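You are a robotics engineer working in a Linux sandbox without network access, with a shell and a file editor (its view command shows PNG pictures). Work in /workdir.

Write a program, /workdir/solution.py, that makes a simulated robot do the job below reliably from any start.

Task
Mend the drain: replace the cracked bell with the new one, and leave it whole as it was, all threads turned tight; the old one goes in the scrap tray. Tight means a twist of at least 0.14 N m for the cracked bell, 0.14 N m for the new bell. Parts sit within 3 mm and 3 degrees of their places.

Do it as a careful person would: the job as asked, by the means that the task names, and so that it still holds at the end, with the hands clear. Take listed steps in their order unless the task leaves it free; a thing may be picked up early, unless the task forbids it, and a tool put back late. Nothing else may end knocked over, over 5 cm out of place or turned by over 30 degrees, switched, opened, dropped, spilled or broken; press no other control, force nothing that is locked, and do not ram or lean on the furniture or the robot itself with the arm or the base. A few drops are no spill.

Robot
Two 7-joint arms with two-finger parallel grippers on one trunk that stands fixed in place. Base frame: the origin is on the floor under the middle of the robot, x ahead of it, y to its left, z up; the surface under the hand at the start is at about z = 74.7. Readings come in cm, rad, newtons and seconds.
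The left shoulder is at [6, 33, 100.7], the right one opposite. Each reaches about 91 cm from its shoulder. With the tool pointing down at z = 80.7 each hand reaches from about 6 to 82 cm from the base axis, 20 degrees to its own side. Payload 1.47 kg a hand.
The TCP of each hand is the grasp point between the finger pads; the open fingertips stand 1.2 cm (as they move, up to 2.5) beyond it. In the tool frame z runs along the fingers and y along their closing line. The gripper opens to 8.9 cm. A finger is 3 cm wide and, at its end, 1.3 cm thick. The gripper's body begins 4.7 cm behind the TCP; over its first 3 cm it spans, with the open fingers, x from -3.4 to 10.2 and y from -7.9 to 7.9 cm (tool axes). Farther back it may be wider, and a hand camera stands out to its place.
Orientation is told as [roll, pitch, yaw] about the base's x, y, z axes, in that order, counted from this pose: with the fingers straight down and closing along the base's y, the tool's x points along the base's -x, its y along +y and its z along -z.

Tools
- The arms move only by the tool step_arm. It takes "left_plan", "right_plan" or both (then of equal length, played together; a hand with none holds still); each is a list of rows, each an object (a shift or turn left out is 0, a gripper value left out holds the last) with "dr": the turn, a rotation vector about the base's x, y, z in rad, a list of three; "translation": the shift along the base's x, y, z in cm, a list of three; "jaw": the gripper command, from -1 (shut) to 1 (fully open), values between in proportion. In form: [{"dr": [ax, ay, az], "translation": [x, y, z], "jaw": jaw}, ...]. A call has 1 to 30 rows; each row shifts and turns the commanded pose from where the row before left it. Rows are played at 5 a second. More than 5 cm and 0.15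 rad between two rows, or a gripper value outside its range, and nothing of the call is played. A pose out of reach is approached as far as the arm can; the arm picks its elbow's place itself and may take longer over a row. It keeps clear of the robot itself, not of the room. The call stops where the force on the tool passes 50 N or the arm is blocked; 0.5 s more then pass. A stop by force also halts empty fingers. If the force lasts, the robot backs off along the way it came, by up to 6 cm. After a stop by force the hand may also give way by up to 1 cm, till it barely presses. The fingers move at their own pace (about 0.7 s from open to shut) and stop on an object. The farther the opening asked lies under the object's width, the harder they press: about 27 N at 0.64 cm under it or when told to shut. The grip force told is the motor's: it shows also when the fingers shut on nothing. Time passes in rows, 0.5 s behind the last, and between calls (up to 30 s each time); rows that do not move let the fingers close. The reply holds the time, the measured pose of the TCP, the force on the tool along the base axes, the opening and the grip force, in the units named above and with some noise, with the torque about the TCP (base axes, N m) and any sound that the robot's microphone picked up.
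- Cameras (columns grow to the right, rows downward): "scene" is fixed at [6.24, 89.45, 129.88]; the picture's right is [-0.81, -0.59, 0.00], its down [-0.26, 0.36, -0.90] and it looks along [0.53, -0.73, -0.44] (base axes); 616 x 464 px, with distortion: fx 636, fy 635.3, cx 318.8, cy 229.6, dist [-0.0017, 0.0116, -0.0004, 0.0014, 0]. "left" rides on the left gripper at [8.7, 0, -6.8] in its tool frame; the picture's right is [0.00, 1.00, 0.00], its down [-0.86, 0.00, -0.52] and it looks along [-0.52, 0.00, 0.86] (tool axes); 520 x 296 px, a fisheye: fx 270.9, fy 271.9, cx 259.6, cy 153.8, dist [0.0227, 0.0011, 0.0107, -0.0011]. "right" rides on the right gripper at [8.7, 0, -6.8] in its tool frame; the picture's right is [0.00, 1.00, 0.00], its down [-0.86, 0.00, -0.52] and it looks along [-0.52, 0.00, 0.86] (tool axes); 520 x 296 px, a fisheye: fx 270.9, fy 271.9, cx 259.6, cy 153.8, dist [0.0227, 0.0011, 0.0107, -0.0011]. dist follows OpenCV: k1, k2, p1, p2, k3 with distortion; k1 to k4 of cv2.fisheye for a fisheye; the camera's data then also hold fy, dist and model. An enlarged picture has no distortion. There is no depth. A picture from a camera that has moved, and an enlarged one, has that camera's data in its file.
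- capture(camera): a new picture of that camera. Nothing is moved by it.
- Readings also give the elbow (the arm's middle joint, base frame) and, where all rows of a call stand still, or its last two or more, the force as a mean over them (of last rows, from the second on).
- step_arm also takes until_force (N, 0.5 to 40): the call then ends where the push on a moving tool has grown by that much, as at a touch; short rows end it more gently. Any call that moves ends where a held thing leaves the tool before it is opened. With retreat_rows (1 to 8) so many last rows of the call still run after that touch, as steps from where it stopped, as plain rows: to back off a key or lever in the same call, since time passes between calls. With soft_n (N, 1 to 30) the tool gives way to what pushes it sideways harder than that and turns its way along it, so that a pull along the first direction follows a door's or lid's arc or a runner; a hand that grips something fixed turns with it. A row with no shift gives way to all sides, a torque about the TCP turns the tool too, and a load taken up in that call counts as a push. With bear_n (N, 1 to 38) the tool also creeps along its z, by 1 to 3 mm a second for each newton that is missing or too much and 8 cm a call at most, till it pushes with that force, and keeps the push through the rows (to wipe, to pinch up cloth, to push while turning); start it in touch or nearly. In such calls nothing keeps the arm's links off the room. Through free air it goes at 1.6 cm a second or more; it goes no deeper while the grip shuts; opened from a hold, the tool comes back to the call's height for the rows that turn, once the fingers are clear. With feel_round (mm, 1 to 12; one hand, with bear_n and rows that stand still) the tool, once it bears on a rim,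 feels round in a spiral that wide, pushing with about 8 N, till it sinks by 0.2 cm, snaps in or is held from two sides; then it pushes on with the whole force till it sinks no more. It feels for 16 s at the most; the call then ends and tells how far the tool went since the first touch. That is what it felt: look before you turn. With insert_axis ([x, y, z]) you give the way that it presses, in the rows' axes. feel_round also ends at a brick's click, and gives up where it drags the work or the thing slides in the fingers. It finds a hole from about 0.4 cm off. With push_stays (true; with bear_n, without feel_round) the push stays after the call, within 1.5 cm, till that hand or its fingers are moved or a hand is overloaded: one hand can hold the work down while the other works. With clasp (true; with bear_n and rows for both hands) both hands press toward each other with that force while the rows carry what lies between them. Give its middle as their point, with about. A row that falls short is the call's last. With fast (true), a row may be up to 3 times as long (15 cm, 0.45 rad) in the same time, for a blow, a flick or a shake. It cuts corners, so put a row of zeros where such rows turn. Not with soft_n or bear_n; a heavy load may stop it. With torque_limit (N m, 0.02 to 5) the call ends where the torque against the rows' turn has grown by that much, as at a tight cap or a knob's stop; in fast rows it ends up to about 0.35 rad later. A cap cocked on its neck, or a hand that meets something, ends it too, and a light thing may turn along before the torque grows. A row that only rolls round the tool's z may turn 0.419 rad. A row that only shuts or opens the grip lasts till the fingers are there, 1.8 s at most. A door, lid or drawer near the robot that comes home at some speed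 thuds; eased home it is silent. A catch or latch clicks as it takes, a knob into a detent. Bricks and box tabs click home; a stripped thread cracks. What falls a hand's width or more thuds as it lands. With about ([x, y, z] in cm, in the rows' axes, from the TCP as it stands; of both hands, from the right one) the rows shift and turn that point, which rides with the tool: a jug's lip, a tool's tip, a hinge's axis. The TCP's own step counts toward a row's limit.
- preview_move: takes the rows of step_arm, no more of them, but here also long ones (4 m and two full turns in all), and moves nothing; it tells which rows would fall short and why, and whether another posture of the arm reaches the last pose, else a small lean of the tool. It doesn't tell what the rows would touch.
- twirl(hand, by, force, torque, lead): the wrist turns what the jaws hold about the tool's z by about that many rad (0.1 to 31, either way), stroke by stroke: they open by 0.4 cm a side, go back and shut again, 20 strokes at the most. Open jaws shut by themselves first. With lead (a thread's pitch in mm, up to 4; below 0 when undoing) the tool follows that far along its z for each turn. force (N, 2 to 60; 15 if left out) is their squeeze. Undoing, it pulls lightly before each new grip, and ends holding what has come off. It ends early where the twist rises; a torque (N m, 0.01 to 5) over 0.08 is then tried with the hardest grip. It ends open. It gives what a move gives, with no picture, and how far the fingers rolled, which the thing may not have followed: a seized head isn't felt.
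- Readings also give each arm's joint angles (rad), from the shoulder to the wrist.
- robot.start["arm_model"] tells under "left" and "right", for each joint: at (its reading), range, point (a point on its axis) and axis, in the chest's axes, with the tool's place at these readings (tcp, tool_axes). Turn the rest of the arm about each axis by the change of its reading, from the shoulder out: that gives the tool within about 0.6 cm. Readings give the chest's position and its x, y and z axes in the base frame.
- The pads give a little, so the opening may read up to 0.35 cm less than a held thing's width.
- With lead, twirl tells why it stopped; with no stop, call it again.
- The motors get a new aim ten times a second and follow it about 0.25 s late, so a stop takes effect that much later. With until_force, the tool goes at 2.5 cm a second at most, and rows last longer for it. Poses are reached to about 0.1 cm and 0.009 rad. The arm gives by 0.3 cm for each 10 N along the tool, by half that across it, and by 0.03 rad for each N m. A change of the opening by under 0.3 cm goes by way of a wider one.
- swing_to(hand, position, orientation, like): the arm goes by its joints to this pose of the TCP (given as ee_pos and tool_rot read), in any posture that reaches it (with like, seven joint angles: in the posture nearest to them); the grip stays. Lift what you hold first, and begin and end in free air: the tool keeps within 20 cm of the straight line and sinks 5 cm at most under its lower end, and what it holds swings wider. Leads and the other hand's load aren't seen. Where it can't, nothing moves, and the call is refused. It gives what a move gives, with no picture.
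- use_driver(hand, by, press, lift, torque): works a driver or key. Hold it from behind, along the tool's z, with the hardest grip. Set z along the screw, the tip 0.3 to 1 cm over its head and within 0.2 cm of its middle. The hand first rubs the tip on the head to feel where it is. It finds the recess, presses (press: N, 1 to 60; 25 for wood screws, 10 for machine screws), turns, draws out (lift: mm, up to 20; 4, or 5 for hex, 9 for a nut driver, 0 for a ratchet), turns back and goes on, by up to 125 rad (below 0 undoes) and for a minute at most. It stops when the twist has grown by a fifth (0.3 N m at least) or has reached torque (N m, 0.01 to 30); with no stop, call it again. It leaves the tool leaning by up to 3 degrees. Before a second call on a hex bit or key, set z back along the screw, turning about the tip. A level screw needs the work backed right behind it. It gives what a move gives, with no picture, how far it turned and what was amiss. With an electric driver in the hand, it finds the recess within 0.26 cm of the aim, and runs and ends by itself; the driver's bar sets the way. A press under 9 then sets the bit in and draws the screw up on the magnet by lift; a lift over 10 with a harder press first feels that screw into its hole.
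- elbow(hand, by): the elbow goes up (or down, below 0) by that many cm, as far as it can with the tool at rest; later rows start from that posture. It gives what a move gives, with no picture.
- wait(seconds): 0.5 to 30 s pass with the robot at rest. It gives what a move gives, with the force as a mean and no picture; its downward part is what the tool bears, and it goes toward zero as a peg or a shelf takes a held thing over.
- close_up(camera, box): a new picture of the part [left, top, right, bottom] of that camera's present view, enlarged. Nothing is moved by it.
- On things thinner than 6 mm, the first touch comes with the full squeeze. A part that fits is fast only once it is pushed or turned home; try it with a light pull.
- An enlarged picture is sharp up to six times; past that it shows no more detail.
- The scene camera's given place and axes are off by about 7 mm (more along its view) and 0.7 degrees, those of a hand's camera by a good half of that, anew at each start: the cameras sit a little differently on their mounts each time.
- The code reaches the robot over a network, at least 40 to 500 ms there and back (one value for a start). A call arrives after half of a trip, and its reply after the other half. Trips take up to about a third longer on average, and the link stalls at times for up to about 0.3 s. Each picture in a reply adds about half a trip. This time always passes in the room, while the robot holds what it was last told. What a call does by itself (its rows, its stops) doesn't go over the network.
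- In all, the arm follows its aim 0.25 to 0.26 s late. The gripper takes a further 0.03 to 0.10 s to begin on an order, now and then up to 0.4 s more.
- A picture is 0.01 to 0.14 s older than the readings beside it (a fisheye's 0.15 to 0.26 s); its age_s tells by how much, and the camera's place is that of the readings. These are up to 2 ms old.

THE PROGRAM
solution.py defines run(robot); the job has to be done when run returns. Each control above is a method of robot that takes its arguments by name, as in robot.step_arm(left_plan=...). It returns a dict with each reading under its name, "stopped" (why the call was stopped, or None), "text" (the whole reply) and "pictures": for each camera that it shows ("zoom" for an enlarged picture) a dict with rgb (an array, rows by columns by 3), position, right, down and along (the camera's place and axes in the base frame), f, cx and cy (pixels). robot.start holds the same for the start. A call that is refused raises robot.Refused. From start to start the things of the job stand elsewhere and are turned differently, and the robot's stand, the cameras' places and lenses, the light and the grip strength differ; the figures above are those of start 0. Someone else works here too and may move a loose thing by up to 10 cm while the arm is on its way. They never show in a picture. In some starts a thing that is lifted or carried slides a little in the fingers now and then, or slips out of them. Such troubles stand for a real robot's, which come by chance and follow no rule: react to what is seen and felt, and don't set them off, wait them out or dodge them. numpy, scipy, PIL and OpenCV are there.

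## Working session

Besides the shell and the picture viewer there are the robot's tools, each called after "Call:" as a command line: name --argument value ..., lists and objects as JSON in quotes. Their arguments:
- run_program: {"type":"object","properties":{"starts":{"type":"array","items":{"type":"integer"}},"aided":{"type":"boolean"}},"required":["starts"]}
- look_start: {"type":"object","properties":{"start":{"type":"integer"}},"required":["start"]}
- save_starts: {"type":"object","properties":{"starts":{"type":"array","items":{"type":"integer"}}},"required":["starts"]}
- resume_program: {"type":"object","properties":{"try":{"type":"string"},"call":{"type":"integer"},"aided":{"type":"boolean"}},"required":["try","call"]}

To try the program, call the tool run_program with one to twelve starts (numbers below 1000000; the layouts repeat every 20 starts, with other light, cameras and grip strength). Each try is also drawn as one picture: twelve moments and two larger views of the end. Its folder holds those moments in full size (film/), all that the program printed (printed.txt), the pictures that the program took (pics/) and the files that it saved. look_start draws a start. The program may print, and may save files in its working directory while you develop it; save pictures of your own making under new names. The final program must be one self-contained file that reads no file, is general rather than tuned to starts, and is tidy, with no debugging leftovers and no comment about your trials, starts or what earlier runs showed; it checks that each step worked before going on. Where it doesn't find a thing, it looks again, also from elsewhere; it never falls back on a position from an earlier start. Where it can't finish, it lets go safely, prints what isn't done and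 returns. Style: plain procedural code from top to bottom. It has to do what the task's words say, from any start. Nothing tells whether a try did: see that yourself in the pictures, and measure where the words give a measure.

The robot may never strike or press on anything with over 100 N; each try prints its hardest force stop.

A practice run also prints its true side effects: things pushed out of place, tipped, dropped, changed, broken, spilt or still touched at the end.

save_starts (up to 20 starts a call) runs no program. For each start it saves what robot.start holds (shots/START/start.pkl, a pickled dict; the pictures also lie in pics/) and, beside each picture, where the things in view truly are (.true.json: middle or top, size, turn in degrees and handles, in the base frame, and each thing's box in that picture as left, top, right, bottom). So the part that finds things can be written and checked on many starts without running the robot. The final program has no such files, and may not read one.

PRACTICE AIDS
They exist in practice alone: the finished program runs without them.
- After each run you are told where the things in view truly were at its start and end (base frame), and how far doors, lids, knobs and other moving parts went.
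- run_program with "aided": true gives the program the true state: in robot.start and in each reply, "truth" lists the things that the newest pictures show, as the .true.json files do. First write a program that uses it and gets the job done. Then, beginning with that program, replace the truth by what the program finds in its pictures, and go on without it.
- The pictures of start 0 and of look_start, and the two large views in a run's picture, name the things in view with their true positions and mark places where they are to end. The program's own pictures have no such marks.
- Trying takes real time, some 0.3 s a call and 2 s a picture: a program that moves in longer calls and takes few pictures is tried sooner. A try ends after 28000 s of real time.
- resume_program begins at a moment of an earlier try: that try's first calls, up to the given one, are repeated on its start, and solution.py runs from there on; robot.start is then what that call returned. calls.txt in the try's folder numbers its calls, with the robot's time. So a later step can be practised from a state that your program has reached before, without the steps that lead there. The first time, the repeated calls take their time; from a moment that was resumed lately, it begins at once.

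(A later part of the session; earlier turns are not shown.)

```bash
cd /workdir; cat src/vision.py
```

```text
"""Mend the drain: take out cover and basket, swap the cracked bell for the new one, put all back.

Lengths are in cm, angles in rad. A part's pose is (foot, axis): the middle of its underside and the
unit vector from there towards its handle. The hand cameras find poses; the fingertips find heights.
"""
import cv2
import numpy as np
from scipy.optimize import least_squares
from scipy.spatial.transform import Rotation

UP = np.array([0.0, 0.0, 1.0])
TOOL_DOWN = np.diag([-1.0, 1.0, -1.0])
WOOD = np.array([146.0, 110.0, 76.0])     # pictures are balanced so that the table has this colour
RANDOM = np.random.default_rng(0)

# Round parts. An edge is (radius, height, kind, normal of the face before it, normal of the face after
# it), with normals as (outward, upward). Kinds: an "outline" counts only against the background, a
# "ridge" wherever one of its faces shows, a "groove" where both do. A patch is (colour, radius, height).
# "face" is the height at which the fingertips meet the part beside its handle, "width" the handle's.
TOP, SIDE, UNDER = (0, 1), (1, 0), (0, -1)
BELL_EDGES = [(3.6, 0.0, "ridge", UNDER, SIDE), (3.6, 3.0, "ridge", SIDE, (1, 1)), (3.3, 3.3, "ridge", (1, 1), TOP),
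              (3.35, 0.0, "ridge", UNDER, UNDER)]
BELL_PATCHES = [(3.1, 0.5), (3.1, 2.8), (1.6, 1.6), (0.3, 4.2)]
PARTS = {
    "rim": dict(radius=9.1, middle=0.0, patches=[("grey", 8.4, 0.0)],
                edges=[(9.1, 0.0, "ridge", SIDE, TOP), (7.75, 0.0, "ridge", TOP, (-1, 0))]),
    "cover": dict(radius=7.5, middle=0.3, face=0.35, top=2.4, width=2.4, step=np.pi / 6,
                  edges=[(7.5, 0.0, "outline", UNDER, SIDE), (7.5, 0.35, "outline", SIDE, TOP),
                         (1.15, 2.4, "ridge", TOP, TOP)],
                  patches=[("dark", 6.9, 0.35), ("dark", 4.8, 0.35), ("dark", 2.6, 0.35)]),
    "basket": dict(radius=7.0, middle=1.3, face=0.37, top=2.6, width=1.6, step=np.pi / 2,
                   edges=[(7.0, 2.2, "outline", (2.2, -1.3), SIDE), (7.0, 2.38, "outline", SIDE, TOP),
                          (6.2, 2.38, "ridge", TOP, TOP), (5.5, 0.25, "groove", (-2.1, 0.7), TOP),
                          (0.8, 2.6, "outline", SIDE, TOP)],
                   patches=[("grey", 6.6, 2.38), ("grey", 4.0, 0.25), ("blue", 0.3, 2.5)]),
    "cracked bell": dict(radius=3.6, middle=1.7, face=3.25, top=4.8, width=1.2, step=np.pi, wall=(0.6, 1.2, 1.8, 2.4),
                         edges=BELL_EDGES, patches=[("brown", r, h) for r, h in BELL_PATCHES]),
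    "new bell": dict(radius=3.6, middle=1.7, face=3.25, top=4.8, width=1.2, step=np.pi, wall=(0.6, 1.2, 1.8, 2.4),
                     edges=BELL_EDGES, patches=[("light", r, h) for r, h in BELL_PATCHES]),
}

READ = {}                                                   # the newest readings
TONE = {}                                                   # per camera: the table's raw colour
MOUNT = {"left": np.zeros(6), "right": np.zeros(6)}         # per camera: its shift and turn on the mount


# ---------------------------------------------------------------- geometry

def unit(v):
    return v / (np.linalg.norm(v, axis=-1, keepdims=True) + 1e-9)


def turn(vector):
    return Rotation.from_rotvec(vector).as_matrix()


def wrap(angle, period=2 * np.pi):
    return (angle + period / 2) % period - period / 2


def tilt_of(axis):
    return np.arccos(np.clip(axis[2], -1, 1))


def lean_to(axis):
    """The rotation vector that takes the vertical to this axis by the shortest way."""
    return unit(np.cross(UP, axis) + [1e-7, 0, 0]) * tilt_of(axis)


def tool_pose(hand):
    return (np.array(READ[hand + "_ee_pos"], float),
            Rotation.from_euler("xyz", READ[hand + "_tool_rot"]).as_matrix() @ TOOL_DOWN)


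# ---------------------------------------------------------------- pictures

def remounted(view, mount):
    """The view with its camera where this correction of the mount puts it."""
    return dict(view, eye=view["position"] + mount[:3] @ view["given"], axes=turn(mount[3:]) @ view["given"])


def project(view, points):
    q = (points - view["eye"]) @ view["axes"].T
    off = np.hypot(q[..., 0], q[..., 1]) + 1e-9
    angle = np.minimum(np.arctan2(off, q[..., 2]), 1.5)
    k, a2 = view["dist"], angle * angle
    scale = angle * (1 + a2 * (k[0] + a2 * (k[1] + a2 * (k[2] + a2 * k[3])))) / off
    return np.stack([view["cx"] + view["f"] * scale * q[..., 0], view["cy"] + view["fy"] * scale * q[..., 1]], -1)


def pixels(image, uv):
    """Nearest pixels; places outside the picture take its border."""
    return image[np.clip(uv[..., 1] + 0.5, 0, image.shape[0] - 1).astype(int),
                 np.clip(uv[..., 0] + 0.5, 0, image.shape[1] - 1).astype(int)]


def sample(image, uv):
    uv = uv.astype(np.float32)
    return cv2.remap(image, uv[..., 0], uv[..., 1], cv2.INTER_LINEAR, borderMode=cv2.BORDER_REPLICATE)


def colour_ratios(rgb):
    log = np.log(cv2.GaussianBlur(rgb, (0, 0), 1.0) + 4)
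    return log[..., 0] - log[..., 1], log[..., 1] - log[..., 2]


def colour_masks(rgb):
    red, yellow = colour_ratios(rgb)
    level = cv2.GaussianBlur(rgb, (0, 0), 1.0).mean(-1) / WOOD.mean()
    grey = (red < 0.16) & (red > -0.14) & (np.abs(yellow) < 0.17)
    blue = (red < -0.05) & (yellow < -0.1)
    return {"grey": grey, "blue": blue, "light": (grey | blue) & (level > 0.7),
            "dark": (np.abs(red) < 0.22) & (np.abs(yellow) < 0.27) & (level < 0.62),
            "brown": (yellow > 0.24) & (yellow - red > 0.125) & (red > 0.05), "red": (red > 0.55) & (yellow < 0.3),
            "wood": (np.abs(red - 0.3) < 0.13) & (np.abs(yellow - red - 0.06) < 0.11) & (level > 0.3)}


def make_view(hand, picture):
    """A hand camera's picture with its geometry, its colour classes and the pixels that no finger hides."""
    raw = picture["rgb"].astype(np.float32)
    if hand not in TONE:
        red, yellow = colour_ratios(raw)
        wood = (np.abs(red - 0.29) < 0.13) & (np.abs(yellow - 0.36) < 0.12) & (raw.mean(-1) > 50)
        TONE[hand] = np.median(raw[wood], axis=0) if wood.any() else WOOD
    rgb = (raw * WOOD / TONE[hand]).astype(np.float32)
    rgb[raw.min(-1) > 245] = rgb[raw.min(-1) > 245].mean(-1, keepdims=True)
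    u, _, vt = np.linalg.svd([picture["right"], picture["down"], picture["along"]])
    view = {key: np.array(picture[key], float) for key in ("position", "f", "fy", "cx", "cy", "dist")}
    view = remounted(dict(view, given=u @ vt, colours=colour_masks(rgb)), MOUNT[hand])
    lab = cv2.cvtColor(np.clip(rgb / 280, 0, 1), cv2.COLOR_RGB2Lab)
    view["lab"] = cv2.GaussianBlur(lab, (0, 0), 0.7) * np.float32([1, 1.5, 1.5])

    clear = np.zeros(raw.shape[:2], np.uint8)
    clear[3:-3, 3:-3] = 1
    tcp, axes = tool_pose(hand)
    half = READ[hand + "_grip_width"] / 2
    tip = 2.75 - 1.3 * (half / 4.45) ** 2.5
    for side in (-1, 1):
        for section in (((1.6, 1.15, tip), (1.6, 1.6, tip - 3.8)), ((1.6, 1.6, tip - 3.8), (1.8, 3.3, tip - 5.4))):
            corners = np.array([[x * wide, side * (half + y), z] for wide, thick, z in section
                                for x in (-1, 1) for y in (-0.15, thick)])
            hull = cv2.convexHull(project(view, tcp + corners @ axes.T).astype(np.int32))
            cv2.fillConvexPoly(clear, hull, 0)
    view["clear"] = clear > 0
    return view


def edge_distances(view):
    """For eight directions across an edge: each pixel's distance from the nearest such edge."""
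    if "distances" not in view:
        dx, dy = (cv2.Sobel(view["lab"], cv2.CV_32F, *order) for order in ((1, 0), (0, 1)))
        across = 0.5 * np.arctan2(2 * (dx * dy).sum(-1), (dx * dx - dy * dy).sum(-1))
        size = 10 * np.sqrt((dx * dx + dy * dy).sum(-1))
        edges = cv2.Canny((size * np.cos(across)).astype(np.int16), (size * np.sin(across)).astype(np.int16),
                          90, 180, L2gradient=True) > 0
        view["distances"] = np.stack([
            cv2.distanceTransform((~(edges & (np.abs(wrap(across - k * np.pi / 8, np.pi)) < 0.38))).astype(np.uint8),
                                  cv2.DIST_L2, 3) for k in range(8)], -1)
    return view["distances"]


# ---------------------------------------------------------------- finding parts

def edge_points(name, foot, axis, view, spacing):
    """Points along the edges of a part in n poses: places, pixels, normals in the picture, and which show."""
    part = PARTS[name]
    height = ((view["eye"] - foot) * axis).sum(-1, keepdims=True)
    aside = view["eye"] - foot - height * axis
    away = np.linalg.norm(aside, axis=-1, keepdims=True)
    u = unit(aside)[:, None]
    v = np.cross(axis[:, None], u)
    places, tangents, shown = [], [], []
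    for r, h, kind, *normals in part["edges"]:
        angle = np.linspace(0, 2 * np.pi, int(2 * np.pi * np.sqrt(r * part["radius"]) / (spacing * part["radius"])),
                            endpoint=False)
        cos, sin = np.cos(angle)[:, None], np.sin(angle)[:, None]
        one, two = (out * (away * cos.T - r) + up * (height - h) > 0 for out, up in normals)
        places.append(h * axis[:, None] + r * (cos * u + sin * v))
        tangents.append(cos * v - sin * u)
        shown.append({"outline": one ^ two, "ridge": one | two, "groove": one & two}[kind])
    cos = np.minimum(part["radius"] / away, 1)[:, None]
    for h in part.get("wall", ()):
        for side in (-1, 1):
            places.append(h * axis[:, None] + part["radius"] * (cos * u + side * np.sqrt(1 - cos * cos) * v))
            tangents.append(axis[:, None])
            shown.append(cos[:, 0] < 0.9)
    places = foot[:, None] + np.concatenate(places, 1)
    uv = project(view, places)
    along = unit(project(view, places + 0.02 * np.concatenate(tangents, 1)) - uv)
    return places, uv, along[..., ::-1] * [1, -1], np.concatenate(shown, 1)


def colour_match(name, foot, axis, views):
    """For n poses: how far the pictures have the part's colours where it would be, 0 to 1."""
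    u = unit(np.cross(axis, [0.83, 0.55, 0.09]))[:, None]
    angle = np.arange(8)[:, None] * np.pi / 4
    ring = np.cos(angle) * u + np.sin(angle) * np.cross(axis[:, None], u)
    shares = []
    for colour, r, h in PARTS[name]["patches"]:
        hits, count = 0.5, 1.5
        for view in views:
            uv = project(view, (foot + h * axis)[:, None] + r * ring)
            clear = pixels(view["clear"], uv)
            hits = hits + (pixels(view["colours"][colour], uv) & clear).sum(1)
            count = count + clear.sum(1)
        shares.append(hits / count)
    return np.exp(np.mean(np.log(shares), axis=0))


def edge_match(name, foot, axis, views, slack):
    """For n poses: how near the pictures have edges to the part's, within about slack cm, 0 to 1."""
    total = 0
    for view in views:
        _, uv, normals, shown = edge_points(name, foot, axis, view, 0.26)
        direction = np.round(np.arctan2(normals[..., 1], normals[..., 0]) * 8 / np.pi).astype(int) % 8
        distance = np.take_along_axis(pixels(edge_distances(view), uv), direction[..., None], -1)[..., 0]
        width = 1 + slack * view["f"] / np.linalg.norm(foot - view["eye"], axis=-1, keepdims=True)
        near = np.where(pixels(view["clear"], uv), 1 / (1 + (distance / width) ** 2), 0.35)
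        total = total + (near * shown).sum(1) / (shown.sum(1) + 1)
    return total / len(views)


def visible_edge_points(name, pose, view):
    """The edge points that nothing hides: places, pixels and normals. Also how many face the camera at all."""
    places, uv, normals, facing = (a[0] for a in edge_points(name, pose[0][None], pose[1][None], view, 0.06))
    shown = facing & pixels(view["clear"], uv + 2 * normals) & pixels(view["clear"], uv - 2 * normals)
    return places[shown], uv[shown], normals[shown], facing.sum()


def measure_edges(name, pose, view, reach):
    """The strongest edge within reach pixels of each visible edge point: places, pixels and normals."""
    places, uv, normals, _ = visible_edge_points(name, pose, view)
    if len(places) == 0:
        return places, uv, normals
    steps = np.arange(-reach - 1.5, reach + 1.6, 0.5)
    profile = sample(view["lab"], uv[:, None] + steps[:, None] * normals[:, None])
    slope, steps = np.linalg.norm(profile[:, 4:] - profile[:, :-4], axis=-1), steps[3:-3]
    before, here, after = slope[:, :-2], slope[:, 1:-1], slope[:, 2:]
    peaks = np.sqrt(here) * ((here >= before) & (here > after) & (here > 2.5)) / (1 + (steps / reach) ** 2)
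    best, found = peaks.argmax(1), peaks.max(1) > 0
    before, here, after = (a[np.arange(len(best)), best] for a in (before, here, after))
    miss = steps[best] + 0.25 * (before - after) / np.minimum(before - 2 * here + after, -1e-6)
    return places[found], (uv + miss[:, None] * normals)[found], normals[found]


def refine(name, pose, views, firm):
    """Fit the pose to the edges in the pictures; firm holds the axis as it is."""
    for reach in (4, 2.5, 1.5):
        foot, axis = pose
        edges = [measure_edges(name, pose, view, reach) for view in views]
        across = turn(lean_to(axis))[:, :2]

        def misfit(x):
            spin = turn(across @ x[3:] / 5)
            rows = [((project(view, (places - foot) @ spin.T + foot + x[:3]) - uv) * normals).sum(1)
                    for view, (places, uv, normals) in zip(views, edges)]
            return np.concatenate(rows + [x[:3] * 0.5, x[3:] * (1000 if firm else 0.5)])

        x = least_squares(misfit, np.zeros(5), loss="cauchy", f_scale=0.6, max_nfev=12).x
        pose = foot + x[:3], axis if firm else turn(across @ x[3:] / 5) @ axis
    return pose


def pose_score(name, pose, views):
    """How well the pictures bear a pose out, 0 to 1: by its colours, and by edges that run where its own do."""
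    hits, count = 0, 10
    for view in views:
        _, uv, normals, facing = visible_edge_points(name, pose, view)
        count += max(len(uv), 0.6 * facing)
        if len(uv):
            steps = np.stack([normals, normals[:, ::-1] * [1, -1]])
            across, along = np.linalg.norm(sample(view["lab"], uv + steps) - sample(view["lab"], uv - steps), axis=-1)
            hits += (across > 3 * along + 1.5).sum()
    return hits / count * np.sqrt(colour_match(name, pose[0][None], pose[1][None], views)[0])


def search(name, views, middle, spread, axis=UP, sway=0.0):
    """The part's best pose with its middle within spread of this one and its axis within sway of this one.

    Random poses climb towards a better match, and the worse ones drop out. Gives the pose and a score.
    """
    lift = PARTS[name]["middle"]
    low, high = np.subtract(middle, spread), np.add(middle, spread)
    count = int(np.clip(np.prod(2 * np.add(spread, [0.5] * 3)) * (3 + 12 * sway), 1000, 120000))
    centres = RANDOM.uniform(low, high, (count, 3))
    cos, around = RANDOM.uniform(np.cos(sway), 1, count), RANDOM.uniform(0, 2 * np.pi, count)
    sin = np.sqrt(1 - cos * cos)
    axes = np.stack([sin * np.cos(around), sin * np.sin(around), cos], -1) @ turn(lean_to(axis)).T
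    keep = np.argsort(-colour_match(name, centres - lift * axes, axes, views))[:4000]
    centres, axes = centres[keep], axes[keep]

    slack = min(0.6, 0.4 * np.max(spread))
    for survivors in (200, 140, 100, 70, 50, 35, 25, 18, 12, 8, 6, 4):
        feet = centres - lift * axes
        score = edge_match(name, feet, axes, views, slack) * np.sqrt(colour_match(name, feet, axes, views))
        score[axes @ axis < np.cos(sway) - 1e-6] = 0
        if survivors == 200:
            keep = np.argsort(-score)[:survivors]
        else:
            families = score.reshape(-1, 14)
            keep = (np.arange(len(families)) * 14 + families.argmax(1))[np.argsort(-families.max(1))[:survivors]]
        stride = np.tile(np.r_[0, np.linspace(0.3, 1.3, 13)], len(keep))[:, None] * slack
        best = list(zip(feet[keep], axes[keep]))
        centres, axes = np.repeat(centres[keep], 14, 0), np.repeat(axes[keep], 14, 0)
        rays = unit(centres - views[0]["eye"]) * RANDOM.normal(size=(len(centres), 1))
        centres = np.clip(centres + stride * (RANDOM.normal(size=centres.shape) + 1.5 * rays), low, high)
        axes = unit(axes + stride * RANDOM.normal(size=axes.shape) * min(sway, 1.5 / PARTS[name]["radius"]))
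        slack *= 0.83

    poses = [refine(name, pose, views, sway == 0) for pose in best[:3]]
    return max(((pose, pose_score(name, pose, views)) for pose in poses), key=lambda found: found[1])


def calibrate(hand, views, guess):
    """Find how the camera sits on its mount from several views of the rim. Gives the rim's middle, or None."""
    found = [search("rim", [view], guess, [1.8, 1.8, 1.3]) for view in views]
    views, poses = [v for v, (_, s) in zip(views, found) if s > 0.45], [pose for pose, s in found if s > 0.45]
    if len(views) < 3:
        return None
    x = np.r_[MOUNT[hand], np.median([pose[0] for pose in poses], axis=0)]
    for _ in range(3):
        edges = [measure_edges("rim", pose, view, 1.5) for pose, view in zip(poses, views)]

        def misfit(y):
            rows = [((project(remounted(view, y[:6]), places - pose[0] + y[6:]) - uv) * normals).sum(1)
                    for view, pose, (places, uv, normals) in zip(views, poses, edges)]
            return np.concatenate(rows + [y[:3] * 2, y[3:6] * 80])

        fit = least_squares(misfit, x, loss="soft_l1", f_scale=0.3, x_scale=[1, 1, 1, 0.05, 0.05, 0.05, 1, 1, 1])
        x = fit.x
        views, poses = [remounted(view, x[:6]) for view in views], [(x[6:], UP)] * len(views)
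    if np.median(np.abs(fit.fun)) > 0.6:
        return None
    MOUNT[hand] = x[:6]
    return x[6:]


def plane_points(pose, height, x, y):
    """Points at this height over the part's foot, in axes that lean with the part."""
    foot, axis = pose
    return foot + np.stack(np.broadcast_arrays(x, y, height), -1) @ turn(lean_to(axis)).T


def bar_direction(pose, views):
    """The yaw of a bell's bar, and how plainly a bar shows there."""
    yaws = np.radians(np.arange(0, 180, 1.5))[:, None, None]
    x, y = np.linspace(-1.9, 1.9, 20)[:, None], np.linspace(-1.1, 1.1, 23)
    points = plane_points(pose, 4.6, x * np.cos(yaws) - y * np.sin(yaws), x * np.sin(yaws) + y * np.cos(yaws))
    score = 0
    for view in views:
        light = sample(view["lab"][..., 0], project(view, points).reshape(len(yaws), -1, 2)).reshape(points.shape[:3])
        score = score + np.abs(np.diff(light.mean(1))).sum(1) - np.abs(np.diff(light, axis=1)).sum(1).mean(1)
    return yaws[score.argmax(), 0, 0], (score.max() - np.median(score)) / len(views)


def pattern_yaw(name, pose, view, expected):
    """The yaw of the cover's slots or of the basket's rows of holes that is nearest to the expected one."""
    if name == "cover":
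        angle, radius = np.radians(np.arange(0, 360, 0.5)), np.linspace(4.0, 6.0, 12)[:, None]
        uv = project(view, plane_points(pose, 0.35, radius * np.cos(angle), radius * np.sin(angle)))
        change = np.sqrt(np.linalg.norm(np.gradient(sample(view["lab"], uv), axis=1), axis=-1))
        clear = pixels(view["clear"], uv)
        wave = ((change - change[clear].mean()) * clear * np.exp(12j * angle)).sum()
    else:
        x, y = np.meshgrid(*[np.arange(-5, 5, 0.05)] * 2, indexing="ij")
        uv = project(view, plane_points(pose, 0.25, x, y))
        light = np.log(sample(view["lab"][..., 0], uv) + 3)
        floor = pixels(view["clear"], uv) & (np.abs(np.hypot(x, y) - 3.3) < 1.9)
        spectrum = np.abs(np.fft.fft2((light - cv2.GaussianBlur(light, (0, 0), 8)) * floor, (512, 512)))
        fx, fy = np.meshgrid(*[np.fft.fftfreq(512)] * 2, indexing="ij")
        wave = (spectrum ** 6 * np.exp(4j * np.arctan2(fy, fx))).sum()
    step = PARTS[name]["step"]
    return expected + wrap(np.angle(wave) * step / (2 * np.pi) - expected, step)


def plan_view(views, colour, middle, half, cell):
    """A square of the level plane through middle: its points, where a view has this colour, where any view sees it."""
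    steps = np.arange(-half, half + cell / 2, cell)
    points = plane_points((middle, UP), 0.0, steps[:, None], steps)
    has, seen = False, False
    for view in views:
        uv = project(view, points)
        clear = pixels(view["clear"], uv)
        has, seen = has | (pixels(view["colours"][colour], uv) & clear), seen | clear
    return points, has, seen


def match_tray(views, middle):
    """The red tray's middle within 25 cm of this point at its height, and how well it matches, up to 1."""
    points, red, seen = plan_view(views, "red", middle, 34, 0.5)
    evidence = np.where(red, 1.0, np.where(seen, -1.0, 0.0)).astype(np.float32)
    x, y = np.meshgrid(*[np.arange(-12, 12.1, 0.5)] * 2, indexing="ij")
    best = (-1.0, None)
    for yaw in np.radians(np.arange(0, 180, 10)):
        beyond = np.maximum(np.abs(x * np.cos(yaw) + y * np.sin(yaw)) - 7.4, np.abs(y * np.cos(yaw) - x * np.sin(yaw)) - 6.4)
        inside, around = beyond < 0, (beyond > 0.5) & (beyond < 2.5)
        match = cv2.filter2D(evidence, -1, (0.7 * inside / inside.sum() - 0.3 * around / around.sum()),
                             borderType=cv2.BORDER_CONSTANT)
        if match.max() > best[0]:
            best = (match.max(), points[np.unravel_index(match.argmax(), match.shape)])
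    return best[1], best[0]
```

```bash
cd /workdir; cat src/motion.py
```

```text
# ---------------------------------------------------------------- moving

YAW = {"left": 0.0, "right": 0.0}                           # each wrist's turn, counted on past half a turn


def note(reply):
    READ.update({key: value for key, value in reply.items() if key.startswith(("left_", "right_"))})
    return reply


def tool_axes(yaw, axis=UP):
    """The tool's axes when it is turned by yaw and its fingers point against this axis."""
    return turn(lean_to(axis)) @ turn(yaw * UP) @ TOOL_DOWN


def attitude(hand):
    """The tool's present yaw and axis."""
    axes = tool_pose(hand)[1]
    level = turn(-lean_to(-axes[:, 2])) @ axes @ TOOL_DOWN
    YAW[hand] += wrap(np.arctan2(level[1, 0], level[0, 0]) - YAW[hand])
    return YAW[hand], -axes[:, 2]


def jaw(opening):
    return float(np.clip(opening / 4.45 - 1, -1, 1))


def move(robot, hand, position=None, yaw=None, axis=None, stride=3.0, swing=0.14, opening=None, **limits):
    """Go straight to a pose; what is left out stays. Gives why the arm stopped early, or None."""
    start, (yaw0, axis0) = tool_pose(hand)[0], attitude(hand)
    shift = np.zeros(3) if position is None else np.subtract(position, start)
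    twist = 0.0 if yaw is None else yaw - yaw0
    bend = np.zeros(3) if axis is None else lean_to(axis) - lean_to(axis0)
    count = int(np.ceil(max(1, np.linalg.norm(shift) / stride, np.hypot(twist, np.linalg.norm(bend)) / swing)))
    frames = [turn(lean_to(axis0) + share * bend) @ turn((yaw0 + share * twist) * UP)
              for share in np.linspace(0, 1, count + 1)]
    rows = [{"translation": (shift / count).tolist(), "dr": Rotation.from_matrix(b @ a.T).as_rotvec().tolist()}
            for a, b in zip(frames, frames[1:])]
    if opening is not None:
        rows[0]["jaw"] = jaw(opening)
    for first in range(0, count, 30):
        YAW[hand] += twist * min(30, count - first) / count / 2
        stopped = note(robot.step_arm(**{hand + "_plan": rows[first:first + 30]}, **limits))["stopped"]
        attitude(hand)
        if stopped:
            return stopped
    return None


def set_fingers(robot, hand, opening):
    note(robot.step_arm(**{hand + "_plan": [{"jaw": jaw(opening)}]}))
    return READ[hand + "_grip_width"]


def look(robot, hand):
    """A picture from the hand's camera, once the arm has come to rest."""
    note(robot.wait(seconds=0.5))
    return make_view(hand, note(robot.capture(camera=hand))["pictures"][hand])
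```

```bash
cd /workdir; sed -n 1,320p src/job.py
```

```text
# ---------------------------------------------------------------- getting about

SIDE_OF = {"left": 1, "right": -1}
WRIST = {"left": (-0.9, 4.3), "right": (-4.8, 0.3)}         # yaws that each wrist reaches with ease
FINGERTIP = 2.42                                            # from the TCP, with the fingers nearly shut
STAND_HEIGHT = 12.85                                        # from the table to the top of the drain's rim
STAND_WIDTH = 20.5
STAND_REACH = 14.0                                          # from the drain's axis, with its brackets
SEAT_DEPTH = {"cover": 0.85, "basket": 3.65, "cracked bell": 8.55, "new bell": 8.55}
THREAD_TURN, THREAD_RISE = np.pi / 2, 0.3
TWIST = 0.3                                                 # N m, well over the 0.14 that counts as tight
GOOD, SURE = 0.5, 0.72                                      # scores of a part: the least believed, and beyond doubt
PLAIN_BAR = 28                                              # the least plainness of a bar that is believed
TUMBLED = 1.1                                               # the tilt past which a bell is not taken by its bar
TRIES = 6

DRAIN = {}                                                  # per hand: the rim's middle as its camera sees it
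LAST = {}                                                   # per thing: where it was last seen or let go
TURNED = {}                                                 # per part: its yaw when last seen
HOME = {}                                                   # per part: its yaw and touch height in the whole drain


def flat_distance(a, b):
    return np.hypot(a[0] - b[0], a[1] - b[1])


def at_height(place, z):
    return np.array([place[0], place[1], z])


def seat(hand, name):
    return DRAIN[hand] - SEAT_DEPTH[name] * UP


def table_height(hand):
    return DRAIN[hand][2] - STAND_HEIGHT


def make_room(robot, hand, place):
    """Send the other hand out to its own side if it is near the place where this one is going."""
    other = "right" if hand == "left" else "left"
    here = tool_pose(other)[0]
    if (here[1] - place[1]) * SIDE_OF[other] < 28:
        high = max(here[2], DRAIN[hand][2] + 17)
        move(robot, other, at_height(here, high))
        move(robot, other, [DRAIN[hand][0] - 8, place[1] + 33 * SIDE_OF[other], high], 0.0, UP)


def travel(robot, hand, position, yaw, axis=UP, opening=None, **limits):
    """Take the empty hand to a pose, over everything on the table. Tells whether it arrived."""
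    make_room(robot, hand, position)
    here, high = tool_pose(hand)[0], DRAIN[hand][2] + 9
    if flat_distance(here, position) > 3 or abs(yaw - attitude(hand)[0]) > 0.4 or axis @ attitude(hand)[1] < 0.97:
        if here[2] < high - 0.5 and move(robot, hand, at_height(here, high)):
            return False
        if position[2] < high and move(robot, hand, at_height(position, high), yaw, axis, opening=opening):
            return False
    if move(robot, hand, position, yaw, axis, opening=opening, **limits):
        return False
    tcp, axes = tool_pose(hand)
    return np.linalg.norm(tcp - position) < 1 and np.abs(axes - tool_axes(yaw, axis)).max() < 0.06


def look_at(robot, hand, place, back=5.0, aside=0.0, height=13.0, yaw=0.0):
    """A picture of a place from this height over the rim, with the hand drawn back towards its camera."""
    shift = turn(yaw * UP) @ [-back, aside * SIDE_OF[hand], 0]
    travel(robot, hand, at_height(place + shift, DRAIN[hand][2] + height), yaw)
    return look(robot, hand)


def back_off(robot, hand, opening=None):
    """Open the fingers, if asked to, and draw the hand straight back."""
    if opening is not None:
        set_fingers(robot, hand, opening)
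    move(robot, hand, tool_pose(hand)[0] + 7 * attitude(hand)[1], stride=2.0)


# ---------------------------------------------------------------- looking for things

def find_drain(robot):
    """The rough place of the rim's middle, from the dark cover in it, or None."""
    tcp = tool_pose("left")[0]
    view = make_view("left", robot.start["pictures"]["left"])
    for shift in ((-8, -6, 0), (6, 0, 0), (0, 15, 0), None):
        (foot, _), score = search("cover", [view], view["eye"] + [16, 0, -29], [24, 40, 8])
        if score > GOOD:
            (rim, _), score = search("rim", [view], foot + 0.5 * UP, [1.5, 1.5, 1.8])
            if score > GOOD:
                return rim
        if shift is not None:
            move(robot, "left", tcp + shift)
            view = look(robot, "left")
    return None


def survey_drain(robot, hand, guess):
    """Look at the rim from five poses to learn its place and the camera's. Tells whether that worked."""
    side = SIDE_OF[hand]
    DRAIN[hand] = guess
    for lower in (0, 2):
        views = []
        for shift, yaw, axis in (((3, 9, 15), 0, UP), ((0, 7, 14), np.pi / 2, (0, 0.4, 1)), ((-4, 0, 16), 0, (-0.4, 0, 1)),
                                 ((0, 0, 17), 0, UP), ((0, 0, 10), 0, UP)):
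            travel(robot, hand, guess + np.multiply(shift, [1, side, 1]) - lower * UP, yaw * side,
                   unit(np.multiply(axis, [1.0, side, 1])), opening=4.2)
            views.append(look(robot, hand))
        rim = calibrate(hand, views, guess)
        if rim is not None:
            DRAIN[hand] = rim
            return True
    return False


def settled(hand, name, pose):
    """The pose without its noise: level if it is nearly so, and in the seat if that hides the part's edges."""
    (foot, axis), home = pose, seat(hand, name)
    if name == "cover" and flat_distance(foot, home) < 0.7 and abs(foot[2] - home[2]) < 1.4 and tilt_of(axis) < 0.07:
        return home, UP
    return (foot, UP) if tilt_of(axis) < 0.04 else pose


def believable(hand, name, pose, views):
    """Whether the part can lie so: not inside the stand, and a bell with a bar only at its top."""
    foot, axis = pose
    x, y, z = foot + PARTS[name]["middle"] * axis - DRAIN[hand]
    lowest = PARTS[name]["middle"] - SEAT_DEPTH[name] - 0.5 + 0.8 * max(np.hypot(x, y) - 1, 0)
    if max(abs(x), abs(y)) < STAND_WIDTH / 2 and z < min(lowest, -1) or z < -STAND_HEIGHT - 0.5:
        return False
    facing = np.mean([unit(view["eye"] - foot) @ axis for view in views])
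    if "bell" not in name or abs(facing) < 0.65:
        return True
    near_end = pose if facing > 0 else (foot + 3.3 * axis, -axis)
    return (bar_direction(near_end, views)[1] > PLAIN_BAR) == (facing > 0)


def best_pose(hand, name, views, near):
    """The part's likeliest pose and its score: level on the table, in its seat or, given two views, any way at all."""
    lift, table = PARTS[name]["middle"], table_height(hand)
    found = [search(name, views, at_height(near, table + lift), [22, 26, 0.5]),
             search(name, views, seat(hand, name) + lift * UP, [1.0, 1.0, 0.6])]
    if len(views) > 1:
        for middle, spread in ((DRAIN[hand] - UP, [10, 10, 6]), (at_height(near, table + 4.5), [18, 20, 3.5])):
            (foot, axis), _ = search(name, views, middle, spread, sway=np.pi if "bell" in name else 1.7)
            for end in (1, -1) if "bell" in name else (1,):
                pose, score = search(name, views, foot + lift * axis, [2.5] * 3, end * axis, 0.7)
                found.append((pose, score - 0.03))
    pose, score = max(((pose, score * believable(hand, name, pose, views)) for pose, score in found), key=lambda f: f[1])
    return settled(hand, name, pose), score


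def find(robot, hand, name, unsure):
    """The part's pose and the pictures that show it, or None. It is sought where it was last, then all round.

    A part that should be standing level is believed from one picture; any other needs two that aim at it.
    """
    drain, side = DRAIN[hand], SIDE_OF[hand]
    best, least = None, GOOD
    places = [LAST[name]] + [drain + [x, y * side, 0] for x, y in ((-4, 20), (0, 0), (-4, 40), (14, 20))]
    for _ in range(7):
        near = places.pop(0)
        views = [look_at(robot, hand, near)]
        if not unsure:
            pose, score = best_pose(hand, name, views, near)
            if score > GOOD:
                return pose, views
            unsure = True
        views.append(look_at(robot, hand, near, 9, 9 if (near - drain)[1] * side > -5 else -9, 16))
        pose, score = best_pose(hand, name, views, near)
        if flat_distance(pose[0], near) > 12:
            if score > least and flat_distance(pose[0], drain) < 48:
                places.insert(0, pose[0])
        elif score > least:
            best, least = (pose, views), score
        if least > SURE or not places:
            break
    return best


def find_tray(robot, hand):
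    """The middle of the tray's floor, or None."""
    for aside in (0, 14, -14, -40):
        view = look_at(robot, hand, LAST["tray"], 8, aside, 17)
        middle, score = match_tray([view], at_height(tool_pose(hand)[0] + [8, 0, 0], table_height(hand) + 2))
        if score > 0.45:
            return at_height(middle, table_height(hand) + 0.4)
    return None


def free_spots(robot, hand, radii, leaving=None):
    """Bare table on this hand's side for one or two round parts, counting as bare the place that a part is leaving."""
    drain, table = DRAIN[hand], table_height(hand)
    middle = at_height(drain + [-4, 24 * SIDE_OF[hand], 0], table)
    views = [look_at(robot, hand, middle, back, 0, 20) for back in (13, 2)]
    points, wood, _ = plan_view(views, "wood", middle, 26, 0.5)
    wood = cv2.medianBlur(wood.astype(np.uint8), 3)
    if leaving is not None:
        wood[np.linalg.norm((points - leaving)[..., :2], axis=-1) < 5] = 1
    wood[np.linalg.norm((points - drain)[..., :2], axis=-1) < STAND_REACH] = 0
    room = cv2.distanceTransform(np.pad(wood, 1), cv2.DIST_L2, 5)[1:-1:2, 1:-1:2].ravel() * 0.5
    points = points[::2, ::2].reshape(-1, 3)
    roomy = (room > min(radii) - 2) & ((points - drain)[:, 1] * SIDE_OF[hand] > 8)
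    if not roomy.any():
        return None
    points, room = points[roomy], room[roomy]
    cost = 0.04 * np.linalg.norm(points - drain, axis=-1)
    if len(radii) == 1:
        return [points[np.argmax(np.minimum(room - radii[0], 4) - cost)]]
    between = np.linalg.norm(points[:, None] - points, axis=-1) - sum(radii)
    margin = np.minimum(np.minimum(between, 3), np.minimum((room - radii[0])[:, None], room - radii[1]))
    worth = margin - 0.5 * (cost[:, None] + cost) + 0.02 * (points[:, None, 0] - points[:, 0])
    return [points[index] for index in np.unravel_index(worth.argmax(), worth.shape)]


# ---------------------------------------------------------------- handling parts

def crowding(hand, tcp, axes):
    """How deep the gripper's body and the wrist would reach into the table or the stand, with a margin."""
    body = np.array([[x, y, z] for z, xs, wide in ((-4.7, (-3.5, 3.5), 6.5), (-6.5, (7, 10.5), 3.5), (-14, (-5.5, 5.5), 4),
                                                   (-22, (-6, 6), 4)) for x in xs for y in (-wide, 0, wide)])
    points = tcp + body @ axes.T - DRAIN[hand]
    in_stand = np.minimum(13 - np.abs(points[:, :2]).max(1), 1.5 - points[:, 2])
    return np.maximum(np.maximum(in_stand, 2 - STAND_HEIGHT - points[:, 2]), 0).sum()


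def choose_yaw(hand, tcp, axis, yaw, step, liked, period=100.0):
    """Of this yaw and those whole steps from it, one that leaves the hand room, its camera up, near the liked one."""
    yaws = [y for y in yaw + step * np.arange(-30, 30) if WRIST[hand][0] <= y <= WRIST[hand][1]]
    return min(yaws, key=lambda y: crowding(hand, tcp, tool_axes(y, axis)) + 0.3 * abs(wrap(y - liked, period))
               - 8 * np.sin(tilt_of(axis)) * tool_axes(y, axis)[2, 0])


def feel(robot, hand, shift):
    """Go slowly by this shift till something is touched. Gives the TCP there, or None."""
    if move(robot, hand, tool_pose(hand)[0] + shift, stride=0.3, until_force=3):
        return tool_pose(hand)[0]
    return None


def in_socket(hand, name, pose):
    return "bell" in name and np.linalg.norm(pose[0] - seat(hand, name)) < 1 and tilt_of(pose[1]) < 0.15


def grip_handle(robot, hand, name, pose, views):
    """Take the part by its handle, checking on the way that it is still there. Gives the hold, or None."""
    part = PARTS[name]
    opening, reach = part["width"] + 2.2, part["face"] + FINGERTIP
    liked = (0.6 if hand == "left" else -2.9) if in_socket(hand, name, pose) else SIDE_OF[hand] * 1.0
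    for gap, least, drift, limits in ((6.0, 0.4, 1.2, {}), (1.3, 0.3, 0.5, {"until_force": 5})):
        foot, axis = pose
        if "bell" in name:
            TURNED[name] = bar_direction(pose, views)[0]
            liked = yaw = choose_yaw(hand, foot + reach * axis, axis, TURNED[name], np.pi, liked)
        else:
            yaw = choose_yaw(hand, foot + reach * axis, axis, 0.0, np.pi / 6, 0.0)
        if not travel(robot, hand, foot + (reach + gap) * axis, yaw, axis, opening, **limits):
            back_off(robot, hand)
            return None
        views = [look(robot, hand)]
        pose, score = search(name, views, foot + part["middle"] * axis, [1.0] * 3, axis, 0.15 if tilt_of(axis) else 0.0)
        pose = settled(hand, name, pose)
        if score < least or np.linalg.norm(pose[0] - foot) > drift:
            back_off(robot, hand)
            return None
        if "bell" not in name:
            TURNED[name] = pattern_yaw(name, pose, views[0], TURNED.get(name, 0.0))

    foot, axis = pose
    level = tilt_of(axis) < 0.1                             # a leaning part is not pressed, lest it slide
    move(robot, hand, foot + (reach + 1.1) * axis, axis=axis, stride=1.0)
    touch = feel(robot, hand, -(2.1 if level else 0.8) * axis)
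    if touch is None and level or touch is not None and (touch - foot) @ axis > reach + 0.8:
        back_off(robot, hand)
        return None
    if touch is not None:
        move(robot, hand, touch + 0.25 * axis)
        foot = foot + ((touch - foot) @ axis - reach) * axis
        HOME.setdefault(name, {"yaw": TURNED[name], "touch": touch[2]})
    if abs(set_fingers(robot, hand, 0) - part["width"]) > 0.4:
        back_off(robot, hand, opening)
        return None
    tcp, axes = tool_pose(hand)
    return {"name": name, "by_handle": True, "width": READ[hand + "_grip_width"], "foot": (foot - tcp) @ axes * [1, 0, 1],
            "axis": axis @ axes, "yaw": TURNED[name] - attitude(hand)[0]}


def across_body(hand, pose):
    """A grip on a tumbled bell from above, across its width, with the camera on the bar's side if it can be."""
    foot, axis = pose
    tcp, tilt = foot + 1.7 * axis + 0.4 * UP, tilt_of(axis)
    facing = np.arctan2(-axis[1], -axis[0])
    yaw = choose_yaw(hand, tcp, UP, facing, np.pi if tilt < 3.0 else 0.3, facing, 2 * np.pi)
    tip = tilt - np.pi / 2 if tilt > 1.9 else tilt
    return {"tcp": tcp, "yaw": yaw, "axis": UP, "opening": 8.9, "widths": (6.5, 7.9), "foot": np.array([0, 0, 4.0]),
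            "tip": min(tip, 1.15) if np.cos(yaw - facing) > 0 or tilt > 3.0 else 0.0}


def over_lip(hand, pose):
    """A grip on the wall of a bell that lies open end up, where its lip is highest."""
    foot, axis = pose
    outward = unit(np.cross(axis, np.cross(UP + RANDOM.normal(0, 0.1, 3), axis)))
    lean = unit(UP - axis)
    tcp = foot + 0.8 * axis + 3.35 * outward + (FINGERTIP - 0.8) * lean
    level = turn(-lean_to(lean)) @ outward
    yaw = choose_yaw(hand, tcp, lean, np.arctan2(-level[0], level[1]), np.pi, YAW[hand])
    return {"tcp": tcp, "yaw": yaw, "axis": lean, "opening": 2.6, "widths": (0.12, 1.2), "tip": 0.0,
            "foot": np.array([0, -3.4 * np.sign(outward @ tool_axes(yaw, lean)[:, 1]), 5.6])}


def grip_tumbled(robot, hand, name, pose):
    """Take a bell whose bar is out of reach. Gives the hold, or None.

    The hold's "tip" tells how far a turn of the hand, camera upward, can bring the bell towards upright.
    """
    hemmed_in = np.abs(pose[0] - DRAIN[hand])[:2].max() < STAND_WIDTH / 2 + 7
    plan = over_lip if hemmed_in and tilt_of(pose[1]) > 2.0 else across_body
    grip = plan(hand, pose)
    if not travel(robot, hand, grip["tcp"] + 8 * grip["axis"], grip["yaw"], grip["axis"], grip["opening"]):
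        return None
```

```bash
cd /workdir; sed -n 320,610p src/job.py
```

```text
        return None
    pose, score = search(name, [look(robot, hand)], pose[0] + PARTS[name]["middle"] * pose[1], [1.0] * 3, pose[1], 0.25)
    grip = plan(hand, pose)
    if score < 0.4 or not travel(robot, hand, grip["tcp"] + 6 * grip["axis"], grip["yaw"], grip["axis"]):
        return None
    move(robot, hand, grip["tcp"], stride=0.4, until_force=4)
    if not grip["widths"][0] < set_fingers(robot, hand, 0) < grip["widths"][1]:
        back_off(robot, hand, grip["opening"])
        return None
    return {"name": name, "by_handle": False, "width": READ[hand + "_grip_width"], "foot": grip["foot"], "axis": -UP,
            "yaw": 0.0, "tip": grip["tip"]}


def unscrew(robot, hand):
    """Undo the held bell and draw it off its thread. Tells whether it came free."""
    move(robot, hand, tool_pose(hand)[0] + THREAD_RISE * UP, YAW[hand] + THREAD_TURN + 0.12, swing=0.1, torque_limit=0.7)
    free = tool_pose(hand)[0] + 1.5 * UP
    return any(not move(robot, hand, free, stride=0.4, until_force=6) for _ in range(2))


def take(robot, hand, name, pose, views):
    """Grip the part as it lies, and free it if it is a bell on the thread. Gives the hold, or None."""
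    if "bell" in name and tilt_of(pose[1]) > TUMBLED:
        return grip_tumbled(robot, hand, name, pose)
    hold = grip_handle(robot, hand, name, pose, views) if tilt_of(pose[1]) < 1.6 else None
    if hold is not None and in_socket(hand, name, pose) and not unscrew(robot, hand):
        let_go(robot, hand, hold)
        return None
    return hold


def held_pose(hand, hold):
    tcp, axes = tool_pose(hand)
    return tcp + axes @ hold["foot"], axes @ hold["axis"]


def still_held(hand, hold):
    """Whether the fingers are as far apart as when they took the part. Also keeps track of where it is."""
    held = abs(READ[hand + "_grip_width"] - hold["width"]) < min(0.35, 0.7 * hold["width"])
    if held:
        LAST[hold["name"]] = held_pose(hand, hold)[0]
        TURNED[hold["name"]] = attitude(hand)[0] + hold["yaw"]
    else:
        LAST[hold["name"]] = tool_pose(hand)[0]
    return held


def measure_hold(robot, hand, hold):
    """See how the part sits in the fingers now. Tells whether it is still held."""
    name, view = hold["name"], look(robot, hand)
    if not still_held(hand, hold) or not hold["by_handle"]:
        return still_held(hand, hold)
    foot, axis = held_pose(hand, hold)
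    pose, score = search(name, [view], foot + PARTS[name]["middle"] * axis, [0.9, 0.9, 0.9], axis, 0.15)
    if score > GOOD - 0.1:
        tcp, axes = tool_pose(hand)
        hold.update(foot=(pose[0] - tcp) @ axes, axis=pose[1] @ axes)
        if "bell" not in name:
            hold["yaw"] = pattern_yaw(name, pose, view, TURNED[name]) - attitude(hand)[0]
    return True


def bring(robot, hand, hold, foot, yaw, **options):
    """Move the held part, level, till its foot is at this place. Tells whether it got there, still held."""
    axis = turn(-lean_to(tool_axes(yaw) @ hold["axis"])) @ UP
    stopped = move(robot, hand, foot - tool_axes(yaw, axis) @ hold["foot"], yaw, axis, **options)
    return still_held(hand, hold) and not stopped


def carry(robot, hand, hold, place, yaw):
    """Lift the part clear of the stand and take it over this place. Tells whether it is there, still held."""
    foot, axis = held_pose(hand, hold)
    high = DRAIN[hand][2] + 2.0
    rise = max(high + PARTS[hold["name"]]["radius"] * np.sin(tilt_of(axis)) - foot[2], 2.0)
    make_room(robot, hand, place)
    stopped = move(robot, hand, tool_pose(hand)[0] + rise * UP, stride=2.0)
    if not still_held(hand, hold) or stopped or not measure_hold(robot, hand, hold):
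        return False
    if tilt_of(axis) > 0.1 and not bring(robot, hand, hold, held_pose(hand, hold)[0], YAW[hand]):
        return False
    return bring(robot, hand, hold, at_height(place, high), yaw, stride=2.5)


def lower(robot, hand, hold, place, yaw):
    """Lower the held part onto this place till it rests. Gives how much too high it rests, or None if it is lost.

    Without a yaw for the hand, the part is turned as it was in the whole drain.
    """
    for gap in (4.0, 1.2, 0.7, 0.7, 0.7):
        turned = HOME[hold["name"]]["yaw"] - hold["yaw"] if yaw is None else yaw
        foot = held_pose(hand, hold)[0]
        if foot[2] > place[2] + gap + 0.3 or gap < 1 and flat_distance(foot, place) > 0.08:
            options = {"stride": 2.0} if gap > 2 else {"stride": 0.5, "until_force": 4}
            if not bring(robot, hand, hold, place + gap * UP, turned, **options):
                break
        if gap > 1 and not measure_hold(robot, hand, hold):
            return None
    else:
        feel(robot, hand, -3.0 * UP)
    return held_pose(hand, hold)[0][2] - place[2] if still_held(hand, hold) else None


def let_go(robot, hand, hold, resting=True):
    """Leave the hand empty and clear. A part that is held and not yet resting is first lowered till it does."""
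    if not resting and READ[hand + "_grip_width"] > 0.15:
        feel(robot, hand, -20 * UP)
    back_off(robot, hand, hold["width"] + 2.2)


def put_down(robot, hand, hold, place, yaw):
    """Carry the part to this place and leave it there. Tells whether it arrived in the hand."""
    arrived = carry(robot, hand, hold, place, yaw) and lower(robot, hand, hold, place, yaw) is not None
    let_go(robot, hand, hold, arrived)
    return arrived


# ---------------------------------------------------------------- the steps

def set_aside(robot, hand, name, spot):
    """Take the cover or the basket out and lay it on the table."""
    unsure = False
    for _ in range(TRIES):
        found, unsure = find(robot, hand, name, unsure), True
        if found is None:
            continue
        LAST[name], axis = found[0]
        if (flat_distance(LAST[name], DRAIN[hand]) > 10 + PARTS[name]["radius"] and LAST[name][2] < table_height(hand) + 2
                and tilt_of(axis) < 0.25):
            return True
        hold = take(robot, hand, name, *found)
        if hold is not None:
            unsure = not put_down(robot, hand, hold, spot, 0.0)
    return False


def scrap_old_bell(robot, hand):
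    """Unscrew the cracked bell and lay it in the tray."""
    name, unsure = "cracked bell", False
    level = table_height(hand) + 2
    for _ in range(TRIES):
        found, unsure = find(robot, hand, name, unsure), True
        if found is None:
            continue
        LAST[name] = found[0][0] + PARTS[name]["middle"] * found[0][1]
        middle, score = match_tray(found[1], at_height(LAST[name], level))
        if score > 0.25 and flat_distance(LAST[name], middle) < 4.5 and LAST[name][2] < level + 2.6:
            return True
        hold = take(robot, hand, name, *found)
        if hold is None:
            continue
        if not carry(robot, hand, hold, LAST["tray"] - [7, 0, 0], 0.0):
            let_go(robot, hand, hold, False)
            continue
        middle, score = match_tray([look(robot, hand)], at_height(LAST["tray"], level))
        if score > 0.25:
            LAST["tray"] = at_height(middle, LAST["tray"][2])
        arrived = (bring(robot, hand, hold, at_height(LAST["tray"], DRAIN[hand][2] + 2), 0.0)
                   and lower(robot, hand, hold, LAST["tray"], 0.0) is not None)
        let_go(robot, hand, hold, arrived)
        unsure = not (arrived and hold["by_handle"])
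    return False


def twist(robot, hand):
    """The wrist's torque about the vertical, as a mean of a few readings."""
    return np.mean([note(robot.wait(seconds=0.5))[hand + "_ft_torque"][2] for _ in range(2)])


def tighten(robot, hand, hold):
    """Press the held bell on and turn it to its stop. Tells whether it went down its thread and holds the twist."""
    start, top, idle = YAW[hand], tool_pose(hand)[0][2], twist(robot, hand)
    about = (held_pose(hand, hold)[0] - tool_pose(hand)[0]).tolist()
    if not move(robot, hand, yaw=start - THREAD_TURN - 1.2, swing=0.07, bear_n=4, torque_limit=TWIST, about=about):
        return False
    for _ in range(12):
        move(robot, hand, yaw=YAW[hand] - 0.01)
        if twist(robot, hand) - idle > TWIST:
            move(robot, hand, yaw=YAW[hand] + 0.005)
            return start - YAW[hand] > THREAD_TURN - 0.15 and top - tool_pose(hand)[0][2] > THREAD_RISE / 3
    return False


def tip_towards_upright(robot, hand, hold, spot):
    """Lay a tumbled bell on the table, tipped as far towards upright as the hand can."""
    yaw = SIDE_OF[hand] * np.pi / 2
    arrived = carry(robot, hand, hold, spot, yaw)
    for key in ("axis", "foot"):
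        hold[key] = turn([0, -hold["tip"], 0]) @ hold[key]
    arrived = arrived and bring(robot, hand, hold, spot + 10 * UP, yaw) and lower(robot, hand, hold, spot, yaw) is not None
    let_go(robot, hand, hold, arrived)


def fit_new_bell(robot, hand):
    """Set the new bell on the thread and turn it tight."""
    name, unsure, spots = "new bell", False, None
    home = seat(hand, name)
    start = choose_yaw(hand, home + 6 * UP, UP, HOME["cracked bell"]["yaw"] + THREAD_TURN, np.pi, 0.0)
    for _ in range(2 * TRIES):
        found, unsure = find(robot, hand, name, unsure), True
        if found is None:
            continue
        LAST[name] = found[0][0]
        if tilt_of(found[0][1]) > TUMBLED and spots is None:
            spots = free_spots(robot, hand, [9.0], LAST[name]) or [at_height(LAST[name], table_height(hand))]
        hold = take(robot, hand, name, *found)
        if hold is None:
            continue
        if not hold["by_handle"]:
            tip_towards_upright(robot, hand, hold, spots[0])
            continue
        excess = lower(robot, hand, hold, home + THREAD_RISE * UP, start) if carry(robot, hand, hold, home, start) else None
        tight = excess is not None and excess < 0.6 and tighten(robot, hand, hold)
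        let_go(robot, hand, hold, excess is not None)
        if tight:
            pose, score = search(name, [look(robot, hand)], home + PARTS[name]["middle"] * UP, [1.0] * 3, UP, 0.15)
            if score > 0.4 and flat_distance(pose[0], home) < 0.3 and abs(pose[0][2] - home[2]) < 0.4:
                return True
    return False


def put_back(robot, hand, name):
    """Lay the basket or the cover in its seat, turned as it was."""
    unsure, was = False, HOME[name]
    home = at_height(DRAIN[hand], was["touch"] - FINGERTIP - PARTS[name]["face"])
    for _ in range(TRIES):
        found, unsure = find(robot, hand, name, unsure), True
        if found is None:
            continue
        LAST[name] = found[0][0]
        hold = take(robot, hand, name, *found)
        if hold is None:
            continue
        if not carry(robot, hand, hold, home, was["yaw"] - hold["yaw"]) or lower(robot, hand, hold, home, None) is None:
            let_go(robot, hand, hold, False)
            continue
        set_fingers(robot, hand, hold["width"] + 2.2)
        touch = feel(robot, hand, -1.8 * UP)
        back_off(robot, hand)
        view = look(robot, hand)
        pose, score = search(name, [view], home + PARTS[name]["middle"] * UP, [0.6, 0.6, 0.6])
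        pose = settled(hand, name, pose)
        TURNED[name] = pattern_yaw(name, pose, view, TURNED[name])
        if (touch is not None and abs(touch[2] - was["touch"]) < 0.15 and score > 0.4
                and flat_distance(pose[0], home) < 0.18 and abs(TURNED[name] - was["yaw"]) < np.radians(2)):
            return True
        unsure = score < 0.4
    return False


def mend(robot):
    """Do the steps in their order. Gives what could not be done, or None."""
    guess = find_drain(robot)
    if guess is None or not survey_drain(robot, "left", guess):
        return "the drain was not found; nothing is done"
    for name in ("cover", "basket", "cracked bell"):
        LAST[name] = seat("left", name)
    spots = free_spots(robot, "left", [PARTS["cover"]["radius"], PARTS["basket"]["radius"]])
    if spots is None:
        return "there is no room for the parts; nothing is done"
    if not set_aside(robot, "left", "cover", spots[0]):
        return "the cover is not laid aside, and the bell is not replaced"
    if not set_aside(robot, "left", "basket", spots[1]):
        return "the basket is not laid aside, the bell is not replaced, and the drain is open"

    LAST["tray"] = LAST["new bell"] = DRAIN["left"] + [-6, -23, 0]
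    DRAIN["right"] = DRAIN["left"]
    LAST["tray"] = find_tray(robot, "right")
    if LAST["tray"] is None or not survey_drain(robot, "right", DRAIN["left"]):
        return "the tray was not found"
    if not scrap_old_bell(robot, "right"):
        return "the cracked bell is not in the tray"
    if not fit_new_bell(robot, "right"):
        return "the new bell is not in"
    if not put_back(robot, "left", "basket"):
        return "the basket is not back"
    if not put_back(robot, "left", "cover"):
        return "the cover is not back"
    return None


def run(robot):
    note(robot.start)
    undone = mend(robot)
    for hand in DRAIN:
        here = tool_pose(hand)[0]
        move(robot, hand, at_height(here, max(here[2], DRAIN[hand][2] + 17)))
    print("Not done: " + undone if undone else "The drain is mended.")
```

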